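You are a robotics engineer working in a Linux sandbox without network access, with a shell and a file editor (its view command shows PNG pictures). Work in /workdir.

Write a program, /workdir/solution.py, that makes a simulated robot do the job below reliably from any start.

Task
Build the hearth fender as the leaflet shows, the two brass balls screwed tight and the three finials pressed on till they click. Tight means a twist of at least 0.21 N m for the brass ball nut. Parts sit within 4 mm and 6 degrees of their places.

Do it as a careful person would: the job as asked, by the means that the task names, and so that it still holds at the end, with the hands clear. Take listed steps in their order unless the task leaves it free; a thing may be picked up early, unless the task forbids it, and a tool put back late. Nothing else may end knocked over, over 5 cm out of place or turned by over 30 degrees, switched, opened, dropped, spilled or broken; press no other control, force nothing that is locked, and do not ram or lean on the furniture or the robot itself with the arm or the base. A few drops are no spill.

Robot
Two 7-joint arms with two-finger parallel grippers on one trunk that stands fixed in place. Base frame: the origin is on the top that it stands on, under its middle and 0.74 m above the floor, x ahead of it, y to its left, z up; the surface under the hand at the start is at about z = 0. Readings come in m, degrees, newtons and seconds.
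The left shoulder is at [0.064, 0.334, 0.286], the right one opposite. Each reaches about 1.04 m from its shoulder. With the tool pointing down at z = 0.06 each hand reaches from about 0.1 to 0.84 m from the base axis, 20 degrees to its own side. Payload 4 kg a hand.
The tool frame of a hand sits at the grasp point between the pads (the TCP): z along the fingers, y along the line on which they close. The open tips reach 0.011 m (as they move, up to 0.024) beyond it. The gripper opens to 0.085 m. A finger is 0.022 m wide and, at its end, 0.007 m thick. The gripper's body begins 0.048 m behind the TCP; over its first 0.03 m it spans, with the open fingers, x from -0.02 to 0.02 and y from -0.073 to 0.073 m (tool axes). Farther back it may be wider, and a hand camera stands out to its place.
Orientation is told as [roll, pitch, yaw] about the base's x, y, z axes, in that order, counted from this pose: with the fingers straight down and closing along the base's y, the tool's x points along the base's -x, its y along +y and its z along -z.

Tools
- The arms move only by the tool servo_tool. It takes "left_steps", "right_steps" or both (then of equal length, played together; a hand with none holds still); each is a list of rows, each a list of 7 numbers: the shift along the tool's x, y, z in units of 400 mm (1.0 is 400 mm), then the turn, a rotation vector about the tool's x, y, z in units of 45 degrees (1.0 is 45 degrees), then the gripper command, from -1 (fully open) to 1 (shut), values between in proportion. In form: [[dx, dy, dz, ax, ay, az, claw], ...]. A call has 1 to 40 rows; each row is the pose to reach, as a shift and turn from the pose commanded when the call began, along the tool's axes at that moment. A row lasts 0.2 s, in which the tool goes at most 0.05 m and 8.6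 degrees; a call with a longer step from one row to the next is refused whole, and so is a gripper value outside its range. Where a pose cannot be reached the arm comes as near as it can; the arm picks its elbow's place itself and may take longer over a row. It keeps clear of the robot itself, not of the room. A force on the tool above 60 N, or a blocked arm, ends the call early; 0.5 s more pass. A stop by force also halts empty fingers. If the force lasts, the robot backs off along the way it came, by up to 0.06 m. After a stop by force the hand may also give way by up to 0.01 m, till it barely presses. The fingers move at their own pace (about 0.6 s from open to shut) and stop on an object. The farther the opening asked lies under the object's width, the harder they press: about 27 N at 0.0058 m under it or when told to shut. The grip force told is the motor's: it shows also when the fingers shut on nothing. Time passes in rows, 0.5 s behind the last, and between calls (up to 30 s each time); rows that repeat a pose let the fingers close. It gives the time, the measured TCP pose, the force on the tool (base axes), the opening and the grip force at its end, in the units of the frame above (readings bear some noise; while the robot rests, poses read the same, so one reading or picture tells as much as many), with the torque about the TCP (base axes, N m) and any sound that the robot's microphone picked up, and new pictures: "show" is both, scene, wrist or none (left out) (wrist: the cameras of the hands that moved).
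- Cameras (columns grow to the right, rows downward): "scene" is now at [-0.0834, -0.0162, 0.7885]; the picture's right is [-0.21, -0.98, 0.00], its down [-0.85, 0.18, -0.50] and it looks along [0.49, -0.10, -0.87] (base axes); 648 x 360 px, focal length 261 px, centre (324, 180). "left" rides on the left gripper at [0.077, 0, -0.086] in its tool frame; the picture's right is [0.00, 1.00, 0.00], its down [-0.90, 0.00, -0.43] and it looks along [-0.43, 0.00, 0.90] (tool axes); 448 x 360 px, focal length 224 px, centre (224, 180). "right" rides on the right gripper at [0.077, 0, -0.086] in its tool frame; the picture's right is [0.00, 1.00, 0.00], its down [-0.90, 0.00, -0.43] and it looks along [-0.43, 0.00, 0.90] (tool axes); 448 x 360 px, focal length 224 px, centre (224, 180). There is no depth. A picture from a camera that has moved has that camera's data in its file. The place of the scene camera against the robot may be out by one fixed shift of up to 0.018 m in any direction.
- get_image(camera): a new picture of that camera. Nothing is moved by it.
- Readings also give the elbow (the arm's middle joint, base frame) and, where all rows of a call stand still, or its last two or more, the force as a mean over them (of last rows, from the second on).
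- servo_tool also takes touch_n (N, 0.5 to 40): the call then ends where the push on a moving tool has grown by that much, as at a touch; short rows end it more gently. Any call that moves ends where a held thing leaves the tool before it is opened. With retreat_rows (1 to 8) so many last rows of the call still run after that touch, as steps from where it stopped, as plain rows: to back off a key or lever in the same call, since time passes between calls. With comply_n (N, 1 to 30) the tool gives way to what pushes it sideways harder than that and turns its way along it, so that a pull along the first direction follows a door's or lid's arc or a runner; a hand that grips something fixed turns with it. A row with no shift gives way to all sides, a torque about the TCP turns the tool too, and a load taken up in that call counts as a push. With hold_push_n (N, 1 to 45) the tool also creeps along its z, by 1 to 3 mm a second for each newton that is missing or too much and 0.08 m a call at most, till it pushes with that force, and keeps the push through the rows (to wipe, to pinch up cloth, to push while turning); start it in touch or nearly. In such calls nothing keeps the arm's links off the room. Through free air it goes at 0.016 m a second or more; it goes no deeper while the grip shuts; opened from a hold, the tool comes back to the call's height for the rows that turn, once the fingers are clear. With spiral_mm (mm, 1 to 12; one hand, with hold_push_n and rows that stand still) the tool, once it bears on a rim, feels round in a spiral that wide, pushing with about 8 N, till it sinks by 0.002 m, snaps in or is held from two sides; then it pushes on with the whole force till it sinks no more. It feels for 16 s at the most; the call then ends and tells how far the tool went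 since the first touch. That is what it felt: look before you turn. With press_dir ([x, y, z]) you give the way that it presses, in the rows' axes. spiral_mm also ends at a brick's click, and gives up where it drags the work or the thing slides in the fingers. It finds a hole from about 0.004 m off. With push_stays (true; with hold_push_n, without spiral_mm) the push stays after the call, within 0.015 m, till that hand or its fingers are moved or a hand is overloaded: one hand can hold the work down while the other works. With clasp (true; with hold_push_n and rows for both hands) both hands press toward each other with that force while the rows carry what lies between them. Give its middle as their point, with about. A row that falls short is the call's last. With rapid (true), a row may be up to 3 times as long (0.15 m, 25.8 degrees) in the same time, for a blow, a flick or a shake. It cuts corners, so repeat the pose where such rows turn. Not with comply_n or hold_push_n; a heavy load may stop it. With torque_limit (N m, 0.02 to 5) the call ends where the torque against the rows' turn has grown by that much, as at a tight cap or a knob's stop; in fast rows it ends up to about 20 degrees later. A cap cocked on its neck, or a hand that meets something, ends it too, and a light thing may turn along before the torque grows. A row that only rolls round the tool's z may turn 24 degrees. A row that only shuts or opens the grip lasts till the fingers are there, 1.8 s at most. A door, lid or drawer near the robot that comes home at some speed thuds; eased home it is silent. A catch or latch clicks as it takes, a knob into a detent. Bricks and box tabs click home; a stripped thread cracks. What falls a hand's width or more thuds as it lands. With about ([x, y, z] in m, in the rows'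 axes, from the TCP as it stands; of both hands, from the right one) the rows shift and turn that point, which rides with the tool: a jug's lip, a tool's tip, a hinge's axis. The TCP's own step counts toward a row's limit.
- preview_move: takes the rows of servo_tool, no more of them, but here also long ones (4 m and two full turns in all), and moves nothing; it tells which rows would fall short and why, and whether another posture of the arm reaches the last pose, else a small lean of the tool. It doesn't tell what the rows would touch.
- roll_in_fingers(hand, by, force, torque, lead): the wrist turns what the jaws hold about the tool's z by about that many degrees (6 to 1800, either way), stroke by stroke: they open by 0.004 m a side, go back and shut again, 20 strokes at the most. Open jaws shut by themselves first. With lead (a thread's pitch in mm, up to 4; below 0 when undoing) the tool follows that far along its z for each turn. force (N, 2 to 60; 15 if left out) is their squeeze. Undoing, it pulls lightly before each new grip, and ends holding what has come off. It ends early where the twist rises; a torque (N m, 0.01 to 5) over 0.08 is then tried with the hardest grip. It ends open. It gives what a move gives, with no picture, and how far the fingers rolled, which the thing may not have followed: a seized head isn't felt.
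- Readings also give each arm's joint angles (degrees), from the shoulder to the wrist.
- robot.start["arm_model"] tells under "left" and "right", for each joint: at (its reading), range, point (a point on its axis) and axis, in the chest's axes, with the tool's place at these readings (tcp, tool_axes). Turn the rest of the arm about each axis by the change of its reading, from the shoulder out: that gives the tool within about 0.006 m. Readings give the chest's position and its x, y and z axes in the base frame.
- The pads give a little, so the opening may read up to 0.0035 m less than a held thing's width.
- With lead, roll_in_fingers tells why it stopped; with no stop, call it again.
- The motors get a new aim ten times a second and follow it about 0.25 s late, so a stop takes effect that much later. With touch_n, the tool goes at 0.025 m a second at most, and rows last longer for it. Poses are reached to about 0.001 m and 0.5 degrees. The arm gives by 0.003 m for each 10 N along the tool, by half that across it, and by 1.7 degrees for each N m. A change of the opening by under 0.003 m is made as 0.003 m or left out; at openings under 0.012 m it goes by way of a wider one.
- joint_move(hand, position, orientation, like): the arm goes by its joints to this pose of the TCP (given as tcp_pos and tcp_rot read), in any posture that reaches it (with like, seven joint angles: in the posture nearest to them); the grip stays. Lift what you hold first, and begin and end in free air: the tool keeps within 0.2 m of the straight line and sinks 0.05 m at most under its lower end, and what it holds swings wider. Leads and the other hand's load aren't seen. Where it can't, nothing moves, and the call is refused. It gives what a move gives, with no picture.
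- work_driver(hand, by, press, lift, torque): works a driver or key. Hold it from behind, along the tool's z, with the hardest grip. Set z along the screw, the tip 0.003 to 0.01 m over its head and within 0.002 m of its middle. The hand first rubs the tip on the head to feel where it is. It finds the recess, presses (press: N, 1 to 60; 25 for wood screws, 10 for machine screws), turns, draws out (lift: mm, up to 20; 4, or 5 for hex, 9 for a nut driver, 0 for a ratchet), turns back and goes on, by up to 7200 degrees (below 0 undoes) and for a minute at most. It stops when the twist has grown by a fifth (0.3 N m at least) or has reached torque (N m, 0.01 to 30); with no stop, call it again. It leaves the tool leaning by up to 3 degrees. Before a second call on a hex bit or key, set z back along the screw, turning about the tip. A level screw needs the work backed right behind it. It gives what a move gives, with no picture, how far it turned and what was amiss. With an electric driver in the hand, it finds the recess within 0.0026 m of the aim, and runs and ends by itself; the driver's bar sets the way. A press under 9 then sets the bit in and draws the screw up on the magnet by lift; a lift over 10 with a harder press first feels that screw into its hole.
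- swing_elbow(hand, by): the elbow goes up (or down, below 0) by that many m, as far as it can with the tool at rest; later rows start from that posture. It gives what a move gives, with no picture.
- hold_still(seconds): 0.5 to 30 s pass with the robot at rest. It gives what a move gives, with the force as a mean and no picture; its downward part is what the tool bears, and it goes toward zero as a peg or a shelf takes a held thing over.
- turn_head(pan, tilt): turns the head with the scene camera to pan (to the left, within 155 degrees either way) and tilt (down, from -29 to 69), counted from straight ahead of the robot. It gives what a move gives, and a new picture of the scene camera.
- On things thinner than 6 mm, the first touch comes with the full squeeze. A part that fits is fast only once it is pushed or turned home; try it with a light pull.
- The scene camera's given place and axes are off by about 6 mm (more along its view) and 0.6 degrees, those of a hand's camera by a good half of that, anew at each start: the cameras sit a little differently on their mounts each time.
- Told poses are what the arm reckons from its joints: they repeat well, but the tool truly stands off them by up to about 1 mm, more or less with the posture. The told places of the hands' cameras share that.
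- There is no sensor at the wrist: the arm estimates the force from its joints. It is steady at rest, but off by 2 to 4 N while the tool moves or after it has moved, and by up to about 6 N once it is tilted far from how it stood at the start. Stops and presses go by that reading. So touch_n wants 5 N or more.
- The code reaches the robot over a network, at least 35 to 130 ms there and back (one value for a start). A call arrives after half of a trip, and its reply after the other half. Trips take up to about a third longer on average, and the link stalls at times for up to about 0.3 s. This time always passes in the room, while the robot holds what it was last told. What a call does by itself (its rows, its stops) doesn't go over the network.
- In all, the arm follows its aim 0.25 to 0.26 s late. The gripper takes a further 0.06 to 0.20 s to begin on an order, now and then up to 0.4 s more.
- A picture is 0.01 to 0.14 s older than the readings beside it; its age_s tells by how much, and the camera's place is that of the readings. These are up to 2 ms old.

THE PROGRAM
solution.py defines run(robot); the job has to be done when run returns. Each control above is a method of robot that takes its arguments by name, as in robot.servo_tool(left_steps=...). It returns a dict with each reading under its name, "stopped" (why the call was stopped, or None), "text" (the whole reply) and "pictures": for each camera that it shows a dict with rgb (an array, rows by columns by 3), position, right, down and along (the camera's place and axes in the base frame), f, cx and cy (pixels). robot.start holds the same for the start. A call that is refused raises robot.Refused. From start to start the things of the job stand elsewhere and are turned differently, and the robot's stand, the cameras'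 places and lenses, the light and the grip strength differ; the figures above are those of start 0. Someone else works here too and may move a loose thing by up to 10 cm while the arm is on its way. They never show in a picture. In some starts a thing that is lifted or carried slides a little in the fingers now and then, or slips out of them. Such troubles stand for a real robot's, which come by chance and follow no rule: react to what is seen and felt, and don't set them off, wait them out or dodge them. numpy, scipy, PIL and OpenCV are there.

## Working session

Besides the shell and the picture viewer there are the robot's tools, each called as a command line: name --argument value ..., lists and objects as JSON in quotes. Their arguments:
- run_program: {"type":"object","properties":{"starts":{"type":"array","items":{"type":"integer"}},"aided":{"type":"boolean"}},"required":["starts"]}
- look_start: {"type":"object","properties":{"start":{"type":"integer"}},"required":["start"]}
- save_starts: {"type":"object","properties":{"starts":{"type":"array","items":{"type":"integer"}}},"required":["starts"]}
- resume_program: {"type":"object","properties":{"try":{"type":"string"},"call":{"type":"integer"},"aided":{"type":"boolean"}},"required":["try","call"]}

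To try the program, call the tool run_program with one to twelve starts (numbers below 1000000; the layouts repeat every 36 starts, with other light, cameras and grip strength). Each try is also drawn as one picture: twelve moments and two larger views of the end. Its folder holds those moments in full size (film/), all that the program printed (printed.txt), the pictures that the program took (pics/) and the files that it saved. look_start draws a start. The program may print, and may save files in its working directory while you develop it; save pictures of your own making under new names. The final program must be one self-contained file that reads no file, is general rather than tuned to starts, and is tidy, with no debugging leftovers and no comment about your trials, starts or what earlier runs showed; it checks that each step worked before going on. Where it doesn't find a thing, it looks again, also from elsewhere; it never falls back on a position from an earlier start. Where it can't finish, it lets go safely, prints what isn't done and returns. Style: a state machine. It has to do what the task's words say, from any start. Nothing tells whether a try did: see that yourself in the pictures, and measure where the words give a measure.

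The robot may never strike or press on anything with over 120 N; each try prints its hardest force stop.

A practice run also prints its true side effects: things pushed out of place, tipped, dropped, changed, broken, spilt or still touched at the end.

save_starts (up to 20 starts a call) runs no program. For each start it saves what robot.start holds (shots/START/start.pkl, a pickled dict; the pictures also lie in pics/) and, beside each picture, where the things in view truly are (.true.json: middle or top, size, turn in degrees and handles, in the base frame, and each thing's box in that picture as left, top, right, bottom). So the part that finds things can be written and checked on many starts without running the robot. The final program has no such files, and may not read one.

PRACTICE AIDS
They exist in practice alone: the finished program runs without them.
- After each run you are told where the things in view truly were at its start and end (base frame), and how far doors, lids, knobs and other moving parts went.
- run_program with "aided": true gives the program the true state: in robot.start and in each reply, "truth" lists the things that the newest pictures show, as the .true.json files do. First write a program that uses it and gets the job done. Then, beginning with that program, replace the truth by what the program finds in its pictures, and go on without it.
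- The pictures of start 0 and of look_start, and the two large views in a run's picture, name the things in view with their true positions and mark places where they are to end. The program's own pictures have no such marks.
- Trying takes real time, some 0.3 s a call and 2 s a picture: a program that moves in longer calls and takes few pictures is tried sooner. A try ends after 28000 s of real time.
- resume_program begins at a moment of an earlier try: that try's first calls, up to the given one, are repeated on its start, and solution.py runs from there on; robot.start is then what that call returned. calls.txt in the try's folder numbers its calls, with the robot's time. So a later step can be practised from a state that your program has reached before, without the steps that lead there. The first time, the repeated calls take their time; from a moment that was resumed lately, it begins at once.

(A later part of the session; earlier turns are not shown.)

```bash
cd /workdir && cat src/a_geometry.py src/b1_shapes.py src/b2_kinematics.py
```

```text
"""Builds the hearth fender of the leaflet with two arms.

The program is a state machine (class Job). It finds the parts by fitting models of them to its
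pictures, plans its grips and paths against these models, and checks each step by feel and sight.
All lengths are in metres, all poses are 4 x 4 matrices in the base frame.
"""
import functools
import heapq
import itertools

import cv2
import numpy as np
from scipy import ndimage
from scipy.spatial import cKDTree
from scipy.spatial.transform import Rotation

MM = 0.001
EX, EY, EZ = np.eye(3)


class Setback(Exception):
    """A step did not work as planned; the state machine looks again and repeats it."""


# ----------------------------------------------------------------------------- poses

def unit(v):
    v = np.asarray(v, float)
    return v / np.maximum(np.linalg.norm(v, axis=-1, keepdims=True), 1e-12)


def pose(rotation=np.eye(3), position=(0, 0, 0)):
    result = np.eye(4)
    result[:3, :3], result[:3, 3] = rotation, position
    return result


def shift(x=0.0, y=0.0, z=0.0):
    return pose(position=(x, y, z))


def turn(axis, degrees):
    return pose(Rotation.from_rotvec(np.radians(degrees) * unit(axis)).as_matrix())


def inverse(t):
    return pose(t[:3, :3].T, -t[:3, :3].T @ t[:3, 3])


def carry(t, points):
    """Points moved by a pose, or by each of a stack of poses."""
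    points = np.asarray(points, float)
    if t.ndim == 2:
        return points @ t[:3, :3].T + t[:3, 3]
    return points @ t[:, :3, :3].transpose(0, 2, 1) + t[:, None, :3, 3]


def aimed(z, x, position=(0, 0, 0)):
    """The pose with this z axis whose x axis is as near to x as can be."""
    z = unit(z)
    y = unit(np.cross(z, x))
    return pose(np.column_stack([np.cross(y, z), y, z]), position)


def heading(degrees):
    return np.array([np.cos(np.radians(degrees)), np.sin(np.radians(degrees)), 0.0])


def angle(u, v):
    return np.degrees(np.arccos(np.clip(np.sum(unit(u) * unit(v), axis=-1), -1, 1)))


def rotvec(rotation):
    return Rotation.from_matrix(rotation).as_rotvec()


def apart(a, b):
    """Distance and angle (degrees) between two poses."""
    return (np.linalg.norm(a[:3, 3] - b[:3, 3]),
            np.degrees(np.linalg.norm(rotvec(a[:3, :3].T @ b[:3, :3]))))


def between(a, b, share):
    spin = Rotation.from_rotvec(share * rotvec(a[:3, :3].T @ b[:3, :3])).as_matrix()
    return pose(a[:3, :3] @ spin, a[:3, 3] + share * (b[:3, 3] - a[:3, 3]))


def line(a, b, step, swing=8.0):
    """Poses from a (left out) to b, no more than step and swing degrees apart."""
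    distance, degrees = apart(a, b)
    count = max(1, int(np.ceil(max(distance / step, degrees / swing))))
    return [between(a, b, k / count) for k in range(1, count + 1)]
# ----------------------------------------------------------------------------- shapes

class Solid:
    """A convex solid along its z axis. A station is (z, half width[, half depth]) in mm."""

    def __init__(self, stations, at=np.eye(4), round_=False):
        rows = np.array([(s[0], s[1], s[-1]) for s in stations], float) * MM
        phases = np.arange(20) * np.pi / 10
        rim = (np.column_stack([np.cos(phases), np.sin(phases)]) if round_
               else np.array([(1, 1), (-1, 1), (-1, -1), (1, -1)]))
        self.faces = [carry(at, np.column_stack([rim * row[1:], np.full(len(rim), row[0])]))
                      for row in rows]
        self.vertices = np.vstack(self.faces)
        self.frame = at @ shift(z=(rows[0, 0] + rows[-1, 0]) / 2)
        self.half = np.array([rows[:, 1].max(), rows[:, 2].max(), abs(rows[-1, 0] - rows[0, 0]) / 2])
        self.round, self.rows = round_, rows - (rows[[0, -1], 0].mean(), 0, 0)
        last = len(self.vertices) - 4
        self.creases = [] if round_ else [pair for k in range(4) for pair in (
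            (k, (k + 1) % 4), (last + k, last + (k + 1) % 4), (last - 4 + k, last + k))]

    def distance(self, points):
        """About how far the points lie outside, below zero inside."""
        x, y, z = carry(inverse(self.frame), points).T
        wide, deep = (np.interp(z, self.rows[:, 0], self.rows[:, k]) for k in (1, 2))
        aside = np.hypot(x, y) - wide if self.round else np.maximum(np.abs(x) - wide, np.abs(y) - deep)
        return np.maximum(aside, np.abs(z) - self.half[2])

    def spheres(self):
        """Rows of (x, y, z, radius) that fill the solid, with its corners."""
        radius = self.half.min()
        spans = [np.linspace(radius - h, h - radius, int(np.ceil((h - radius) / max(radius, 5 * MM))) + 1)
                 for h in self.half]
        centres = np.array(list(itertools.product(*spans)))
        if self.round:
            centres = centres[np.hypot(centres[:, 0], centres[:, 1]) <= self.half[0] - radius + MM]
        corners = self.vertices[::5] if self.round else self.vertices
        return np.vstack([np.column_stack([carry(self.frame, centres), np.full(len(centres), radius)]),
                          np.column_stack([corners, np.zeros(len(corners))])])


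def box(x, y, z):
    """A box between these (low, high) bounds in mm."""
    half = (x[1] - x[0]) / 2, (y[1] - y[0]) / 2
    return Solid([(z[0], *half), (z[1], *half)], shift(np.mean(x) * MM, np.mean(y) * MM))


def lathe(stations, at=np.eye(4)):
    return Solid(stations, at, round_=True)


def strut(start, end, half, depth=None):
    """A rod between two points in mm: round, or a box that is depth deep to each side along x."""
    start, end = np.array(start, float), np.array(end, float)
    way = end - start
    at = aimed(way, EX if abs(unit(way)[0]) < 0.9 else EY, start * MM)
    size = (half,) if depth is None else (depth, half)
    return Solid([(0, *size), (np.linalg.norm(way), *size)], at, round_=depth is None)


class Shape:
    """Solids of one colour, with holes that go through and pits that do not."""

    def __init__(self, name, tone, solids, holes=(), pits=()):
        self.name, self.tone = name, tone
        self.solids, self.holes, self.pits = list(solids), list(holes), list(pits)
        self.vertices = np.vstack([s.vertices for s in self.solids])
        self.middle = (self.vertices.min(0) + self.vertices.max(0)) / 2
        self.spheres = np.vstack([s.spheres() for s in self.solids])

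    def distance(self, points):
        outside = np.min([s.distance(points) for s in self.solids], 0)
        for hole in self.holes:
            outside = np.maximum(outside, -hole.distance(points * (1, 1, 0) + hole.frame[2, 3] * EZ).clip(None, 3 * MM))
        return outside


PLACES = (-120, -60, 0, 60, 120)        # mm along the base, where the bars stand
RACK_PLACES = (-96, -48, 0, 48, 96)
BASE_TOP, SOCKET_FLOOR, RACK_TOP, RACK_FLOOR = 46 * MM, 16 * MM, 40 * MM, 8 * MM
COLLAR, SHOULDER, BAR_LENGTH = 118 * MM, 174 * MM, 197 * MM      # above a bar's foot
RAIL_THICKNESS, RING_RADIUS, BALL_MIDDLE, BUD_BELLY = 8 * MM, 23.3 * MM, 20 * MM, 15 * MM


def squares(places, low, high, half):
    return [box((x - half, x + half), (-half, half), (low, high)) for x in places]


def make_base():
    solids = [box((-145, 145), (-16, 16), (12, 46))]
    for x in (-90, 90):
        solids.append(box((x - 10, x + 10), (-59, 59), (0, 10)))
        solids += [strut((x - 10, y, 10), (x + 10, y, 10), 10) for y in (-59, 59)]
    return Shape("fender base", "iron", solids, pits=squares(PLACES, 16, 44.2, 6.5))


SHANK = Solid([(0, 5), (1, 6), (173, 6)])
PIN = lathe([(173, 4), (191.5, 4), (197, 2)])
BASE = make_base()
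POST = Shape("collared post", "iron", [SHANK, Solid([(106, 11), (118, 11)]),
                                       lathe([(173, 4), (194.5, 4), (196, 2.8)])])
TWISTED = Shape("twisted bar", "iron", [SHANK, lathe([(42, 7.3), (104, 7.3)]), PIN])
KNUCKLED = Shape("knuckled bar", "iron", [
    SHANK, PIN, lathe([(64, 9), (71, 14.7), (79, 14.7), (86, 9)]),
    lathe([(57, 7), (59, 10.3), (62, 10.3)]), lathe([(88, 10.3), (91, 10.3), (93, 7)])])
CHANNEL = Shape("channel rail", "iron",
                [box((-140, 140), (-13, 13), (0, 8)), box((-140, 140), (9, 13), (8, 12)),
                 box((-140, 140), (-13, -9), (8, 12))], holes=squares(PLACES, 0, 8, 7.2))
BRASS = Shape("brass rail", "brass", [box((-140, 140), (-12, 12), (0, 8))],
              holes=[lathe([(0, 4.6), (8, 4.6)], shift(x * MM)) for x in PLACES])
RING = Shape("forged ring", "iron", [lathe([(-6, 23.3), (6, 23.3)])],
             holes=[lathe([(-6, 19.3), (6, 19.3)])])
NUT = Shape("brass ball nut", "brass", [
    lathe([(0, 8.5), (7, 8.5)]),
    lathe([(6, 8.5), (12, 13.3), (17, 15.3), (23, 15.3), (29, 12.5), (33, 8), (35, 3)])])
FINIAL = Shape("bud finial", "iron", [
    lathe([(0, 9), (7, 9)]), lathe([(6, 8.8), (12, 11.4), (17, 12), (24, 10.6)]),
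    lathe([(24, 10.6), (32, 7.3), (42, 1.8)])])
RACK = Shape("bar block", "wood", [box((-120, 120), (-40, 40), (0, 40))])
RING_BLOCK = Shape("ring block", "wood", [box((-112, 112), (-25, 25), (0, 16))])
LEAFLET = Shape("leaflet", "iron", [strut((0, 1, 1), (0, 152, 264), 1, 210), box((-210, 210), (0, 193), (0, 1))])
BARS, RAILS, ROUND = (POST, TWISTED, KNUCKLED), (CHANNEL, BRASS), (RING, NUT, FINIAL)
FIXTURES = {BASE: 1, LEAFLET: 2, RACK: 1, RING_BLOCK: 1}
PARTS = {CHANNEL: 1, BRASS: 1, POST: 2, TWISTED: 2, KNUCKLED: 1, NUT: 2, RING: 4, FINIAL: 3}

FULL_GAP = 0.0853
MAST = Shape("mast", None, [lathe([(0, 48), (50, 48)]), box((-90, 60), (-30, 30), (50, 115)),
                            strut((-15, 0, 110), (-160, 0, 700), 19)])
HEAD = Shape("head", None, [box((-250, -50), (-100, 100), (700, 860))])


def tip_reach(gap):
    """How far the finger tips reach beyond the TCP."""
    return (np.sqrt(57.15 ** 2 - (gap / MM / 2 - 5.9) ** 2) - 32.95) * MM


@functools.cache
def hand_shape(gap_mm):
    """The gripper with its camera and the wrist, in the tool frame."""
    half, tip = gap_mm / 2, tip_reach(gap_mm * MM) / MM
    solids = [box((-20, 20), (-18, 18), (-62, -48)), box((-20, 20), (-41, 41), (-100, -62)),
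              lathe([(-275, 40), (-100, 39)]), box((-56, -30), (-20, 20), (-122, -82)),
              box((60, 101), (-22, 22), (-115, -82)), box((35, 92), (-48, 48), (-182, -128))]
    for side in (1, -1):
        knuckle = (0, side * (half + 26), tip - 46)
        crank = (0, side * 62, -88 + 0.28 * (85 - gap_mm))
        solids += [box((-11, 11), sorted((side * half, side * (half + 7))), (tip - 38, tip)),
                   box((-8, 8), sorted((side * (half + 7), side * (half + 12))), (tip - 38, tip - 8)),
                   strut((0, side * (half + 3), tip - 44), (0, side * (half + 31), tip - 46), 7, 13.5),
                   strut((0, side * 12.7, -77), (0, side * (half + 7), tip - 42), 6, 19.5),
                   strut(knuckle, crank, 7, 13.5)]
    return Shape("hand", None, solids)


class Thing:
    """A shape at a pose."""

    def __init__(self, shape, at):
        self.shape, self.pose, self.score = shape, at, 1.0

    @property
    def middle(self):
        return carry(self.pose, self.shape.middle)

    @property
    def top(self):
        return carry(self.pose, self.shape.vertices)[:, 2].max()


class Obstacles:
    """The solids of some things as boxes and cylinders, for distances and lines of sight."""

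    def __init__(self, things):
        placed = [(t.pose @ s.frame, s) for t in things for s in t.shape.solids]
        frames = np.array([f for f, _ in placed]).reshape(-1, 4, 4)
        self.rotation, self.centre = frames[:, :3, :3], frames[:, :3, 3]
        self.half = np.array([s.half for _, s in placed]).reshape(-1, 3)
        self.round = np.array([s.round for _, s in placed], bool)

    def distance(self, points, which):
        """Signed distance of each stack of points from the solid with the same index in which."""
        local = np.abs((points - self.centre[which, None]) @ self.rotation[which])
        round_ = self.round[which]
        local[round_, :, 0] = np.hypot(local[round_, :, 0], local[round_, :, 1])
        excess = local - self.half[which, None]
        excess[round_, :, 1] = -1
        return np.sqrt((np.maximum(excess, 0) ** 2).sum(-1)) + np.minimum(excess.max(-1), 0)

    def clearance(self, centres, radii, most=0.04):
        """For each stack of spheres the free room around it, up to most."""
        free = np.full(len(centres), most)
        if not len(self.half):
            return free
        low, high = centres.min(1), centres.max(1)
        span = np.einsum("kij,kj->ki", np.abs(self.rotation), self.half) + most + radii.max()
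        near = ((self.centre + span > low[:, None]) & (self.centre - span < high[:, None])).all(-1)
        stack, which = np.nonzero(near)
        for k in range(0, len(stack), 400):
            part = slice(k, k + 400)
            np.minimum.at(free, stack[part], (self.distance(centres[stack[part]], which[part]) - radii).min(1))
        return free

    def hides(self, eye, points, grow=0.0):
        """For each solid, which points lie behind it, seen from the eye."""
        hidden = np.zeros((len(self.half), len(points)), bool)
        if not hidden.size:
            return hidden
        view, to_solids = unit(unit(points - eye).mean(0)), self.centre - eye
        size = np.linalg.norm(self.half + grow, axis=1) / np.linalg.norm(to_solids, axis=1)
        near = (size > 1) | (angle(to_solids, view) - np.degrees(np.arcsin(size.clip(0, 1)))
                             < angle(points - eye, view).max())
        half = (self.half * np.where(self.round[:, None], (0.87, 0.87, 1), 1) + grow)[near, None]
        origin = -to_solids[near, None] @ self.rotation[near]
        rays = (points - eye) @ self.rotation[near] + 1e-12
        first, second = (-half - origin) / rays, (half - origin) / rays
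        enter, leave = np.minimum(first, second).max(-1), np.maximum(first, second).min(-1)
        short = 1 - (grow + 1.5 * MM) / np.linalg.norm(points - eye, axis=1)
        hidden[near] = (enter < leave) & (enter > 0) & (enter < short)
        return hidden
# ----------------------------------------------------------------------------- kinematics

def spins(axis, angles):
    """Rotation matrices about one axis."""
    k = np.cross(np.eye(3), axis)
    angles = np.asarray(angles)[..., None, None]
    return np.eye(3) + np.sin(angles) * k + (1 - np.cos(angles)) * (k @ k)


def zyz(r):
    """Both sets of z-y-z angles of a stack of rotations."""
    a = np.arctan2(r[..., 1, 2], r[..., 0, 2])
    b = np.arccos(np.clip(r[..., 2, 2], -1, 1))
    c = np.arctan2(r[..., 2, 1], -r[..., 2, 0])
    return np.stack([a, b, c], -1), np.stack([a + np.pi, -b, c + np.pi], -1)


class Chain:
    """The joints of one arm, with angles in radians."""

    def __init__(self, model, chest):
        self.points = carry(chest, model["point"])
        self.axes = unit(np.array(model["axis"]) @ chest[:3, :3].T)
        self.tool = chest @ aimed(model["tool_axes"][2], model["tool_axes"][0], model["tcp"])
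        self.limits = np.radians(model["range"])
        tool, points, axes = self.forward(-np.radians([model["at"]]))
        self.tool, self.points, self.axes = tool[0], points[0], axes[0]
        self.signs = np.sign([self.axes[j, 1 if j % 2 else 2] for j in range(7)])
        self.shoulder = np.append(self.points[0, :2], self.points[1, 2])
        self.upper, self.fore = np.diff(self.points[[1, 3, 5], 2])
        self.hand = self.tool[2, 3] - self.points[5, 2]

    def forward(self, q):
        """Tool poses, joint points and joint axes of a stack of postures."""
        count = len(q)
        rotation, offset = np.tile(np.eye(3), (count, 1, 1)), np.zeros((count, 3))
        points, axes = np.empty((count, 7, 3)), np.empty((count, 7, 3))
        for j in range(7):
            points[:, j] = rotation @ self.points[j] + offset
            axes[:, j] = rotation @ self.axes[j]
            rotation = rotation @ spins(self.axes[j], q[:, j])
            offset = points[:, j] - rotation @ self.points[j]
        tools = np.tile(np.eye(4), (count, 1, 1))
        tools[:, :3, :3] = rotation @ self.tool[:3, :3]
        tools[:, :3, 3] = rotation @ self.tool[:3, 3] + offset
        return tools, points, axes

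    def slack(self, q):
        """How far the postures are from the nearest joint limit."""
        return np.minimum(q - self.limits[:, 0], self.limits[:, 1] - q).min(-1)

    def follow(self, q, target, rounds=4):
        """The postures next to q that reach the target, and which of them do."""
        for k in range(rounds + 1):
            tools, points, axes = self.forward(q)
            twist = rotvec(target[..., :3, :3] @ tools[:, :3, :3].transpose(0, 2, 1))
            error = np.hstack([target[..., :3, 3] - tools[:, :3, 3], 0.3 * twist])
            if k == rounds:
                return q, np.linalg.norm(error, axis=1) < 1.5 * MM
            jacobian = np.concatenate([np.cross(axes, tools[:, None, :3, 3] - points), 0.3 * axes], 2)
            normal = jacobian.transpose(0, 2, 1) @ jacobian + 1e-5 * np.eye(6)
            q = q + np.clip((jacobian @ np.linalg.solve(normal, error[..., None]))[..., 0], -0.4, 0.4)

    def chord(self, target):
        return target[:3, 3] - self.hand * target[:3, 2] - self.shoulder

    def spans(self, target):
        """Whether the arm is long enough, and not too long, for the target."""
        return 0.2 < np.linalg.norm(self.chord(target)) < self.upper + self.fore - 3 * MM

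    def postures(self, target):
        """Postures with the elbow up that reach the target, over the elbow's whole swing."""
        if not self.spans(target):
            return np.zeros((0, 7))
        chord = self.chord(target)
        reach = np.linalg.norm(chord)
        axis = chord / reach
        along = (self.upper ** 2 - self.fore ** 2 + reach ** 2) / (2 * reach)
        up = unit(EZ - axis[2] * axis + 1e-6 * EX)
        swing = np.radians(np.arange(-90, 91, 15))[:, None]
        out = np.cos(swing) * up + np.sin(swing) * np.cross(axis, up)
        elbow = along * axis + np.sqrt(self.upper ** 2 - along ** 2) * out
        upper, fore = unit(elbow), unit(chord - elbow)
        hinge = self.signs[3] * unit(np.cross(upper, fore))
        bend = self.signs[3] * np.radians(angle(upper, fore))
        first = np.stack([np.cross(hinge, upper), hinge, upper], -1)
        last = (first @ spins(EY, bend)).transpose(0, 2, 1) @ target[:3, :3] @ self.tool[:3, :3].T
        q = np.vstack([np.column_stack([a, bend, b]) for a in zyz(first) for b in zyz(last)])
        q = (q * self.signs + np.pi) % (2 * np.pi) - np.pi
        q = q[self.slack(q) > 0]
        if len(q):
            q, reached = self.follow(q, target)
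            q = q[reached & (self.slack(q) > np.radians(3))]
        return q
```

```bash
cd /workdir && cat src/c1_pictures.py src/c2_fitting.py
```

```text
# ----------------------------------------------------------------------------- pictures

def lookup(image, uv, outside=0.0):
    """Values of an image at (column, row) places of any shape."""
    flat = np.nan_to_num(uv.reshape(-1, 2)).astype(np.float32)
    padded = np.resize(flat, (-(-max(len(flat), 1) // 512), 512, 2))
    values = cv2.remap(image, padded, None, cv2.INTER_LINEAR, borderValue=(outside,) * 4)
    return values.reshape(-1, *image.shape[2:])[:len(flat)].reshape(*uv.shape[:-1], *image.shape[2:])


def ramp(values, low, high):
    return np.clip((values - low) / (high - low), 0, 1)


def painted(like, polygon):
    mask = np.zeros_like(like)
    return mask if polygon is None else cv2.fillConvexPoly(mask, np.int32(np.round(polygon * 8)), 1, shift=3)


def grown(mask, pixels):
    kernel = cv2.getStructuringElement(cv2.MORPH_ELLIPSE, (2 * abs(pixels) + 1,) * 2)
    return (cv2.dilate if pixels > 0 else cv2.erode)(mask, kernel)


class Camera:
    """What is learnt about one camera: how it sits off its told place, and the bench's colour in it."""

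    def __init__(self):
        self.error = np.eye(4)
        self.samples = []

    def learn(self, picture):
        patch = np.stack(np.meshgrid(np.arange(0.08, 0.42, 0.008), np.arange(-0.3, 0.4, 0.008), 0), -1)
        uv = picture.project(patch.reshape(-1, 3))
        colours = lookup(cv2.blur(np.float32(picture.rgb), (3, 3)), uv[picture.shows(uv)])
        self.samples.append(np.log(colours + 1.0))

    def bench_colour(self):
        logs = np.vstack(self.samples)
        warmth = logs[:, 0] - logs[:, 2]
        counts, edges = np.histogram(warmth, np.arange(-0.4, 1.2, 0.01))
        usual = edges[ndimage.gaussian_filter1d(counts.astype(float), 3).argmax()]
        near = logs[np.abs(warmth - usual) < 0.1]
        return np.exp(np.median(near - near.mean(1, keepdims=True), 0)).astype(np.float32)


class Picture:
    """A picture with its camera's pose, and the robot's own parts masked out."""

    def __init__(self, data, camera, robot_parts, bench=None):
        self.camera, self.rgb, self.focal = camera, np.array(data["rgb"], np.uint8), data["f"]
        self.centre = np.array([data["cx"], data["cy"]]) - 0.5
        axes = np.column_stack([data["right"], data["down"], data["along"]])
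        self.told = pose(Rotation.from_matrix(axes).as_matrix(), data["position"])
        self.develop()
        self.clear = self.over_bench = np.ones(self.rgb.shape[:2], np.float32)
        self.clear = 1 - self.silhouette(robot_parts, 3)
        if bench is not None:
            self.over_bench = self.silhouette([bench.top])
        self.clear[[0, 1, -2, -1]] = self.clear[:, [0, 1, -2, -1]] = 0

    def develop(self):
        """Take up the camera's newest calibration."""
        self.pose = self.told @ self.camera.error
        self.eye = self.pose[:3, 3]

    def local(self, points):
        return (points - self.eye) @ self.pose[:3, :3]

    def project(self, points):
        local = self.local(points)
        return np.where(local[..., 2:] > 0.01, self.centre + self.focal * local[..., :2]
                        / np.maximum(local[..., 2:], 0.01), -1e3)

    def rays(self, uv):
        return np.concatenate([(uv - self.centre) / self.focal, np.ones_like(uv[..., :1])], -1) @ self.pose[:3, :3].T

    def shows(self, uv):
        return lookup(self.clear, uv) > 0.99

    def polygon(self, points):
        """The convex outline of some points, cut off at the lens."""
        local = self.local(points)
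        ahead, behind = local[local[:, 2] > 0.012], local[local[:, 2] <= 0.012]
        share = (ahead[:, None, 2:] - 0.012) / (ahead[:, None, 2:] - behind[:, 2:])
        local = np.vstack([ahead, (ahead[:, None] + share * (behind - ahead[:, None])).reshape(-1, 3)])
        return cv2.convexHull(np.float32(self.centre + self.focal * local[:, :2] / local[:, 2:])) if len(local) else None

    def silhouette(self, things, grow=0):
        """The pixels that the things cover, grown or shrunk by some pixels."""
        mask = np.zeros(self.clear.shape, np.uint8)
        for thing in things:
            own = np.zeros_like(mask)
            for solid in thing.shape.solids:
                own |= painted(own, self.polygon(carry(thing.pose, solid.vertices)))
            for hole in thing.shape.holes:
                near, far = (self.polygon(carry(thing.pose, rim)) for rim in hole.faces)
                own &= 1 - painted(own, near) * painted(own, far)
            mask |= own
        return np.float32(grown(mask, grow))

    def colour(self):
        """Brightness, and the excess of red and of green over the bench's hue."""
        red, green, blue = (cv2.GaussianBlur(np.float32(self.rgb), (0, 0), 0.6)
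                            / self.camera.bench_colour()).transpose(2, 0, 1)
        return np.dstack([(red + green + blue) / 3, red - blue, green - (red + blue) / 2])

    def usual(self, image, weight):
        """For each pixel the median of a three-channel image over a hand's width or two around it."""
        small, share = (cv2.resize(layer, None, fx=1 / 8, fy=1 / 8, interpolation=cv2.INTER_AREA)
                        for layer in (image * weight[..., None], np.dstack([weight] * 3)))
        filled = cv2.GaussianBlur(small, (0, 0), 3) / (cv2.GaussianBlur(share, (0, 0), 3) + 1e-6)
        small = np.where(share > 0.5, small / (share + 1e-6), filled) * (1, 200, 200) + (0, 128, 128)
        small = cv2.medianBlur(small.clip(1, 255).astype(np.uint8), 2 * int(0.013 * self.focal / self.eye[2]) + 3)
        return cv2.resize(np.float32((small + (0.5, -127.5, -127.5)) / (1, 200, 200)), weight.shape[::-1])

    def tones(self):
        """For each pixel, how much it looks like iron (or anything grey), brass, pale wood or the bare bench."""
        light = self.colour[..., 0]
        warm, yellow = (self.colour[..., k] / (light + 5) for k in (1, 2))
        plain = ramp(warm, -0.2, -0.1) * ramp(-yellow, -0.12, -0.07) * self.clear * self.over_bench
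        usual = self.usual(np.dstack([light, warm, yellow]), plain)
        pale, warm, yellow = np.log((light + 5) / (usual[..., 0] + 5)), warm - usual[..., 1], yellow - usual[..., 2]
        glare = ramp(cv2.blur(np.float32(self.rgb[..., 0]), (3, 3)), 235, 250)
        gold = ramp(yellow, 0.08, 0.13)
        iron = ramp(-warm - 0.12 * pale.clip(-1, 0) - 0.1 * glare, 0.11, 0.22) * ramp(-yellow, -0.06, -0.02)
        brass = np.maximum(gold, glare * ramp(pale, 0.25, 0.4) * ramp(np.float32(self.rgb[..., 1]), 235, 250))
        wood = ramp(warm.clip(0, None) / 0.25 + pale.clip(0, None) / 0.45, 0.55, 0.9) * (1 - iron) * (1 - gold)
        wood = np.maximum(wood, glare * ramp(pale, 0.15, 0.3))
        tones = {"iron": iron, "brass": brass, "wood": wood, "bench": (1 - iron) * (1 - brass) * (1 - wood)}
        return {name: np.float32(image) for name, image in tones.items()}
# ----------------------------------------------------------------------------- fitting shapes to pictures

def freedom(x, y, z, roll, pitch, yaw):
    """How far a pose may be off along and about three axes, given in mm and degrees."""
    return np.append(np.array([x, y, z]) * MM, np.radians([roll, pitch, yaw]))


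ON_BENCH, ANY_WAY = freedom(20, 20, 0.3, 0.2, 0.2, 20), freedom(20, 20, 15, 15, 15, 20)
IN_HOLE, CAMERA_PLAY = freedom(2, 2, 0.3, 1, 1, 1), freedom(4, 4, 4, 0.5, 0.5, 0.5)
BLUR, SHAPE_ERROR = 0.4, 0.3 * MM      # by so many pixels and so much an outline may be off on all sides


def within(polygon, uv):
    """Which places lie in a convex polygon."""
    sides = np.roll(polygon, -1, 0) - polygon
    offsets = uv[:, None] - polygon
    turns = sides[:, 0] * offsets[..., 1] - sides[:, 1] * offsets[..., 0]
    return (turns >= 0).all(1) | (turns <= 0).all(1)


class Outline:
    """Points on the edges of a thing that a picture should show, with their outward normals in it."""

    def __init__(self, thing, picture, screens, most=350):
        self.thing, self.picture = thing, picture
        shape, ends, inward, owner, on_hull = thing.shape, [], [], [], []
        openings = []

        def add(points, pairs, sign, index, hull):
            for pair in pairs:
                ends.append(points[list(pair)])
                inward.append((*points.mean(0), sign))
                owner.append(index)
                on_hull.append(hull)

        for index, solid in enumerate(shape.solids):
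            points = carry(thing.pose, solid.vertices)
            if picture.local(points)[:, 2].min() > 0.015:
                hull = cv2.convexHull(np.float32(picture.project(points)), returnPoints=False).ravel()
                pairs = list(zip(hull, np.roll(hull, -1)))
                add(points, pairs, 1, index, True)
                taken = {frozenset(pair) for pair in pairs}
                add(points, [pair for pair in solid.creases if frozenset(pair) not in taken], 1, -1, False)
        for solid in shape.holes + shape.pits:
            rims = sorted((carry(thing.pose, face) for face in solid.faces),
                          key=lambda rim: np.linalg.norm(rim.mean(0) - picture.eye))
            if picture.local(np.vstack(rims))[:, 2].min() > 0.015:
                pairs = [(k - 1, k) for k in range(len(rims[0]))]
                add(rims[0], pairs, -1, 0, solid in shape.holes)
                if solid in shape.holes:
                    add(rims[1], pairs, -1, -2, True)
                    openings.append([picture.project(rim) for rim in rims])
        self.points, self.normals, self.outer = np.zeros((0, 3)), np.zeros((0, 2)), np.zeros(0, bool)
        if ends:
            self.sample(np.array(ends), np.array(inward), np.array(owner), np.array(on_hull), openings, screens, most)

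    def sample(self, ends, inward, owner, on_hull, openings, screens, most):
        picture, thing = self.picture, self.thing
        uv, depth = picture.project(ends), picture.local(ends)[..., 2]
        lengths = np.linalg.norm(uv[:, 1] - uv[:, 0], axis=1) + 1e-9
        total = np.cumsum(lengths)
        marks = np.arange(0.3, total[-1], max(1.5, total[-1] / (4 * most)))
        edge = np.searchsorted(total, marks)
        share = (1 - (total[edge] - marks) / lengths[edge])[:, None]
        place = uv[edge, 0] + share * (uv[edge, 1] - uv[edge, 0])
        share = share * depth[edge, :1] / (share * depth[edge, :1] + (1 - share) * depth[edge, 1:])
        points = ends[edge, 0] + share * (ends[edge, 1] - ends[edge, 0])
        normals = unit((uv[edge, 1] - uv[edge, 0])[:, ::-1] * (1, -1))
        away = np.sum(normals * (place - picture.project(inward[edge, :3])), 1)
        normals *= (np.where(away < 0, -1, 1) * inward[edge, 3])[:, None]
        owner, beyond = owner[edge], place + 1.3 * normals
        through = np.zeros(len(place), bool)
        for near, far in openings:
            through |= within(near, beyond) & within(far, beyond)
        outer = on_hull[edge] & ((lookup(picture.silhouette([thing]), beyond + 0.5 * normals) < 0.5) | through)
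        own = Obstacles([thing]).hides(picture.eye, points)
        own[owner.clip(0, None), np.arange(len(owner))] &= owner == -1
        joint = np.array([s.round for s in thing.shape.solids])[owner.clip(0, None)] & (inward[edge, 3] > 0)
        keep = outer | ~(own.any(0) | (owner == -2) | joint)
        wanted = max(1, (keep & outer).sum())
        keep &= picture.shows(place)
        keep[keep] = ~screens.hides(picture.eye, points[keep], MM).any(0)
        self.in_sight = (keep & outer).sum() / wanted
        keep = np.flatnonzero(keep)[::1 + int(keep.sum() / (1.5 * most))]
        self.points, self.normals, self.outer = carry(inverse(thing.pose), points[keep]), normals[keep], outer[keep]
        self.rims = (owner[keep, None] == np.unique(owner[keep])) & self.outer[:, None]

    def profiles(self, offsets):
        """Along each normal: how strong an edge is there, and whether it parts the thing's tone from another."""
        picture = self.picture
        uv = picture.project(carry(self.thing.pose, self.points))[:, None] + offsets[:, None] * self.normals[:, None]
        step = 0.75 * self.normals[:, None]
        before, after = lookup(picture.colour, uv - step), lookup(picture.colour, uv + step)
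        light = (before + after)[..., 0].mean(1, keepdims=True) / 2 + 12
        strength = np.linalg.norm((after - before) * (1, 2, 4), axis=-1) / light * picture.shows(uv)
        inner, outer = (lookup(picture.tones[self.thing.shape.tone], uv + k * step) for k in (-2, 2))
        if self.thing.shape.tone == "iron":
            inner = np.maximum(inner, 0.6 * ramp((after - before)[..., 0] / light, 0.12, 0.3))
        return strength, inner, outer

    def match(self, window):
        """For each point how far along its normal the best edge lies, and that edge's weight."""
        offsets = np.linspace(-2, 2, 17 + 8 * int(window / 3)) * window
        strength, inner, outer = self.profiles(offsets)
        kind = np.where(self.outer[:, None], 0.3 + 0.7 * inner * (1 - outer), 0.3)
        peak = (strength[:, 1:-1] >= strength[:, :-2]) & (strength[:, 1:-1] >= strength[:, 2:])
        worth = (kind * strength / (strength + 0.15))[:, 1:-1] * peak
        best = (worth * np.exp(-0.5 * (offsets[1:-1] / window) ** 2)).argmax(1)
        rows = np.arange(len(best))
        left, middle, right = (strength[rows, best + k] for k in range(3))
        fine = np.clip(0.5 * (right - left) / (2 * middle - left - right + 1e-9), -0.5, 0.5)
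        return offsets[best + 1] + fine * (offsets[1] - offsets[0]), worth[rows, best] ** 1.5

    def slopes(self, frame):
        """How the points move along their normals when the thing shifts and turns in this frame."""
        picture, points = self.picture, carry(self.thing.pose, self.points)
        local = picture.local(points)
        sideways = np.sum(self.normals * local[:, :2], 1) / local[:, 2]
        push = np.column_stack([self.normals, -sideways]) * picture.focal / local[:, 2:]
        push = push @ picture.pose[:3, :3].T @ frame[:3, :3]
        return np.hstack([push, np.cross(carry(inverse(frame), points), push)])


def nudge(step):
    return pose(Rotation.from_rotvec(step[3:]).as_matrix(), step[:3])


def unspun(at, like):
    """The pose of a round part, turned about its own axis to be as near as can be to another pose."""
    return aimed(at[:3, 2], like[:3, 0] + np.cross(np.cross(like[:3, 2], at[:3, 2]), like[:3, 0]), at[:3, 3])


def adjust(things, pictures, play, slop, others=(), frame=None, cameras=()):
    """Move some things as one body, and the given cameras, till the edges in the pictures agree.

    play is the freedom in the frame; slop is how far off the edges are looked for.
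    """
    frame = shift(*np.mean([t.middle for t in things], 0)) if frame is None else frame
    starts, errors = [t.pose for t in things], [c.error for c in cameras]
    screens = [Obstacles([o for o in (*things, *others) if o is not t]) for t in things]
    spread_ = np.concatenate([play] + [CAMERA_PLAY] * len(cameras))
    state, normal = np.zeros(len(spread_)), np.diag(spread_ ** -2.0)
    for stage in (1, 0.5, 0.25, 0):
        outlines = [Outline(t, p, s) for p in pictures for t, s in zip(things, screens)]
        for _ in range(3):
            normal, gradient = np.diag(spread_ ** -2.0), -state / spread_ ** 2
            for outline in (o for o in outlines if len(o.points)):
                picture = outline.picture
                scale = picture.focal / np.linalg.norm(outline.thing.middle - picture.eye)
                window = max(1.1, stage * slop * scale)
                miss, weight = outline.match(window)
                weight = weight / (1 + (miss / (0.6 * window)) ** 2) / (0.5 + 0.2 * window) ** 2
                slopes = np.hstack([outline.slopes(frame @ shift(*state[:3]))]
                                   + [-outline.slopes(picture.pose) * (c is picture.camera) for c in cameras])
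                # Each solid may look a little fatter or thinner than it is; that tells nothing of its distance.
                rims = outline.rims * weight[:, None]
                pulls = slopes.T @ rims / (rims.sum(0) + (BLUR ** 2 + (SHAPE_ERROR * scale) ** 2) ** -1)
                normal += slopes.T @ (weight[:, None] * slopes) - pulls @ rims.T @ slopes
                gradient += slopes.T @ (weight * miss) - pulls @ rims.T @ miss
            state = state + np.linalg.solve(normal, gradient)
            for thing, start in zip(things, starts):
                thing.pose = frame @ nudge(state[:6]) @ inverse(frame) @ start
            for k, (camera, error) in enumerate(zip(cameras, errors)):
                camera.error = error @ nudge(state[6 * k + 6:6 * k + 12])
            for picture in pictures:
                picture.develop()
    if len(things) == 1 and things[0].shape in ROUND:
        things[0].pose = unspun(things[0].pose, starts[0])


def agreement(thing, pictures, others=()):
    """The share of a thing's outline that the pictures bear out, and how many whole outlines they hold."""
    others = [o for o in others if o is not thing]
    screens, good, seen = Obstacles(others), 0.0, 0.0
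    for picture in pictures:
        outline = Outline(thing, picture, screens)
        if outline.outer.sum() < 6:
            continue
        points = carry(thing.pose, outline.points)
        scale = max(1.0, 0.8 * MM * picture.focal / np.linalg.norm(thing.middle - picture.eye))
        strength, inner, outer = outline.profiles(np.linspace(-1, 1, 5) * scale)
        beyond = picture.project(points) + 2 * scale * outline.normals
        alike = [o for o in others if o.shape.tone == thing.shape.tone]
        blind = (lookup(picture.silhouette(alike, 1), beyond) > 0.5) | ~picture.shows(beyond)
        if thing.shape.tone == "iron":
            blind |= lookup(picture.over_bench, beyond) < 0.5
        parted = ramp((inner - outer).max(1), 0.15, 0.55)
        edged = ramp(strength.max(1), 0.08, 0.2) * inner.max(1)
        weight = np.where(blind, 0.2, 1) * outline.outer * outline.in_sight / outline.outer.sum()
        good += np.sum(weight * np.where(blind, edged, parted))
        seen += weight.sum()
    return good / (seen + 0.02), seen


def support(things, picture, others=()):
    """How well edges in a picture lie under the things' edges, from 0 to 1; and on how many points that rests."""
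    outlines = [Outline(t, picture, Obstacles([o for o in (*things, *others) if o is not t])) for t in things]
    matches = [outline.match(1.1) for outline in outlines if len(outline.points)]
    worth = np.concatenate([np.zeros(0)] + [ramp(weight, 0, 0.08) / (1 + miss ** 2) for miss, weight in matches])
    return worth.sum() / (len(worth) + 10), len(worth)


def telling(thing, picture, others):
    """The pixels whose tone tells whether the thing is there."""
    alike = picture.silhouette([o for o in others if o.shape.tone == thing.shape.tone], 2)
    before = picture.silhouette([o for o in others if o.top > thing.top], 1)
    return picture.clear * (1 - alike) * (1 - before) * (picture.over_bench if thing.shape.tone == "iron" else 1)


def gain(thing, pictures, others):
    """By how many pixels the thing's tone outweighs all others in its silhouette."""
    return sum(np.vdot(2 * p.tones[thing.shape.tone] - 1, p.silhouette([thing]) * telling(thing, p, others))
               for p in pictures)


def pixel_sums(thing, picture, others):
    """Sums of the thing's tone and of pixels, within its silhouette and in a band around it."""
    tone, usable, body = picture.tones[thing.shape.tone], telling(thing, picture, others), picture.silhouette([thing])
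    width = int(9 * MM * picture.focal / np.linalg.norm(thing.middle - picture.eye))
    inner, band = grown(body, -1) * usable, (grown(body, 2 + width) - grown(body, 1)) * usable
    return np.array([np.vdot(tone, inner), inner.sum(), np.vdot(tone, band), band.sum()])


def likeness(thing, pictures, others=()):
    """How far the thing's tone fills its silhouette and keeps out of its surroundings."""
    others = [o for o in others if o is not thing]
    filled, inner, spilt, band = sum(pixel_sums(thing, p, others) for p in pictures) + np.array([0, 10, 0, 10])
    return filled / inner, spilt / band
```

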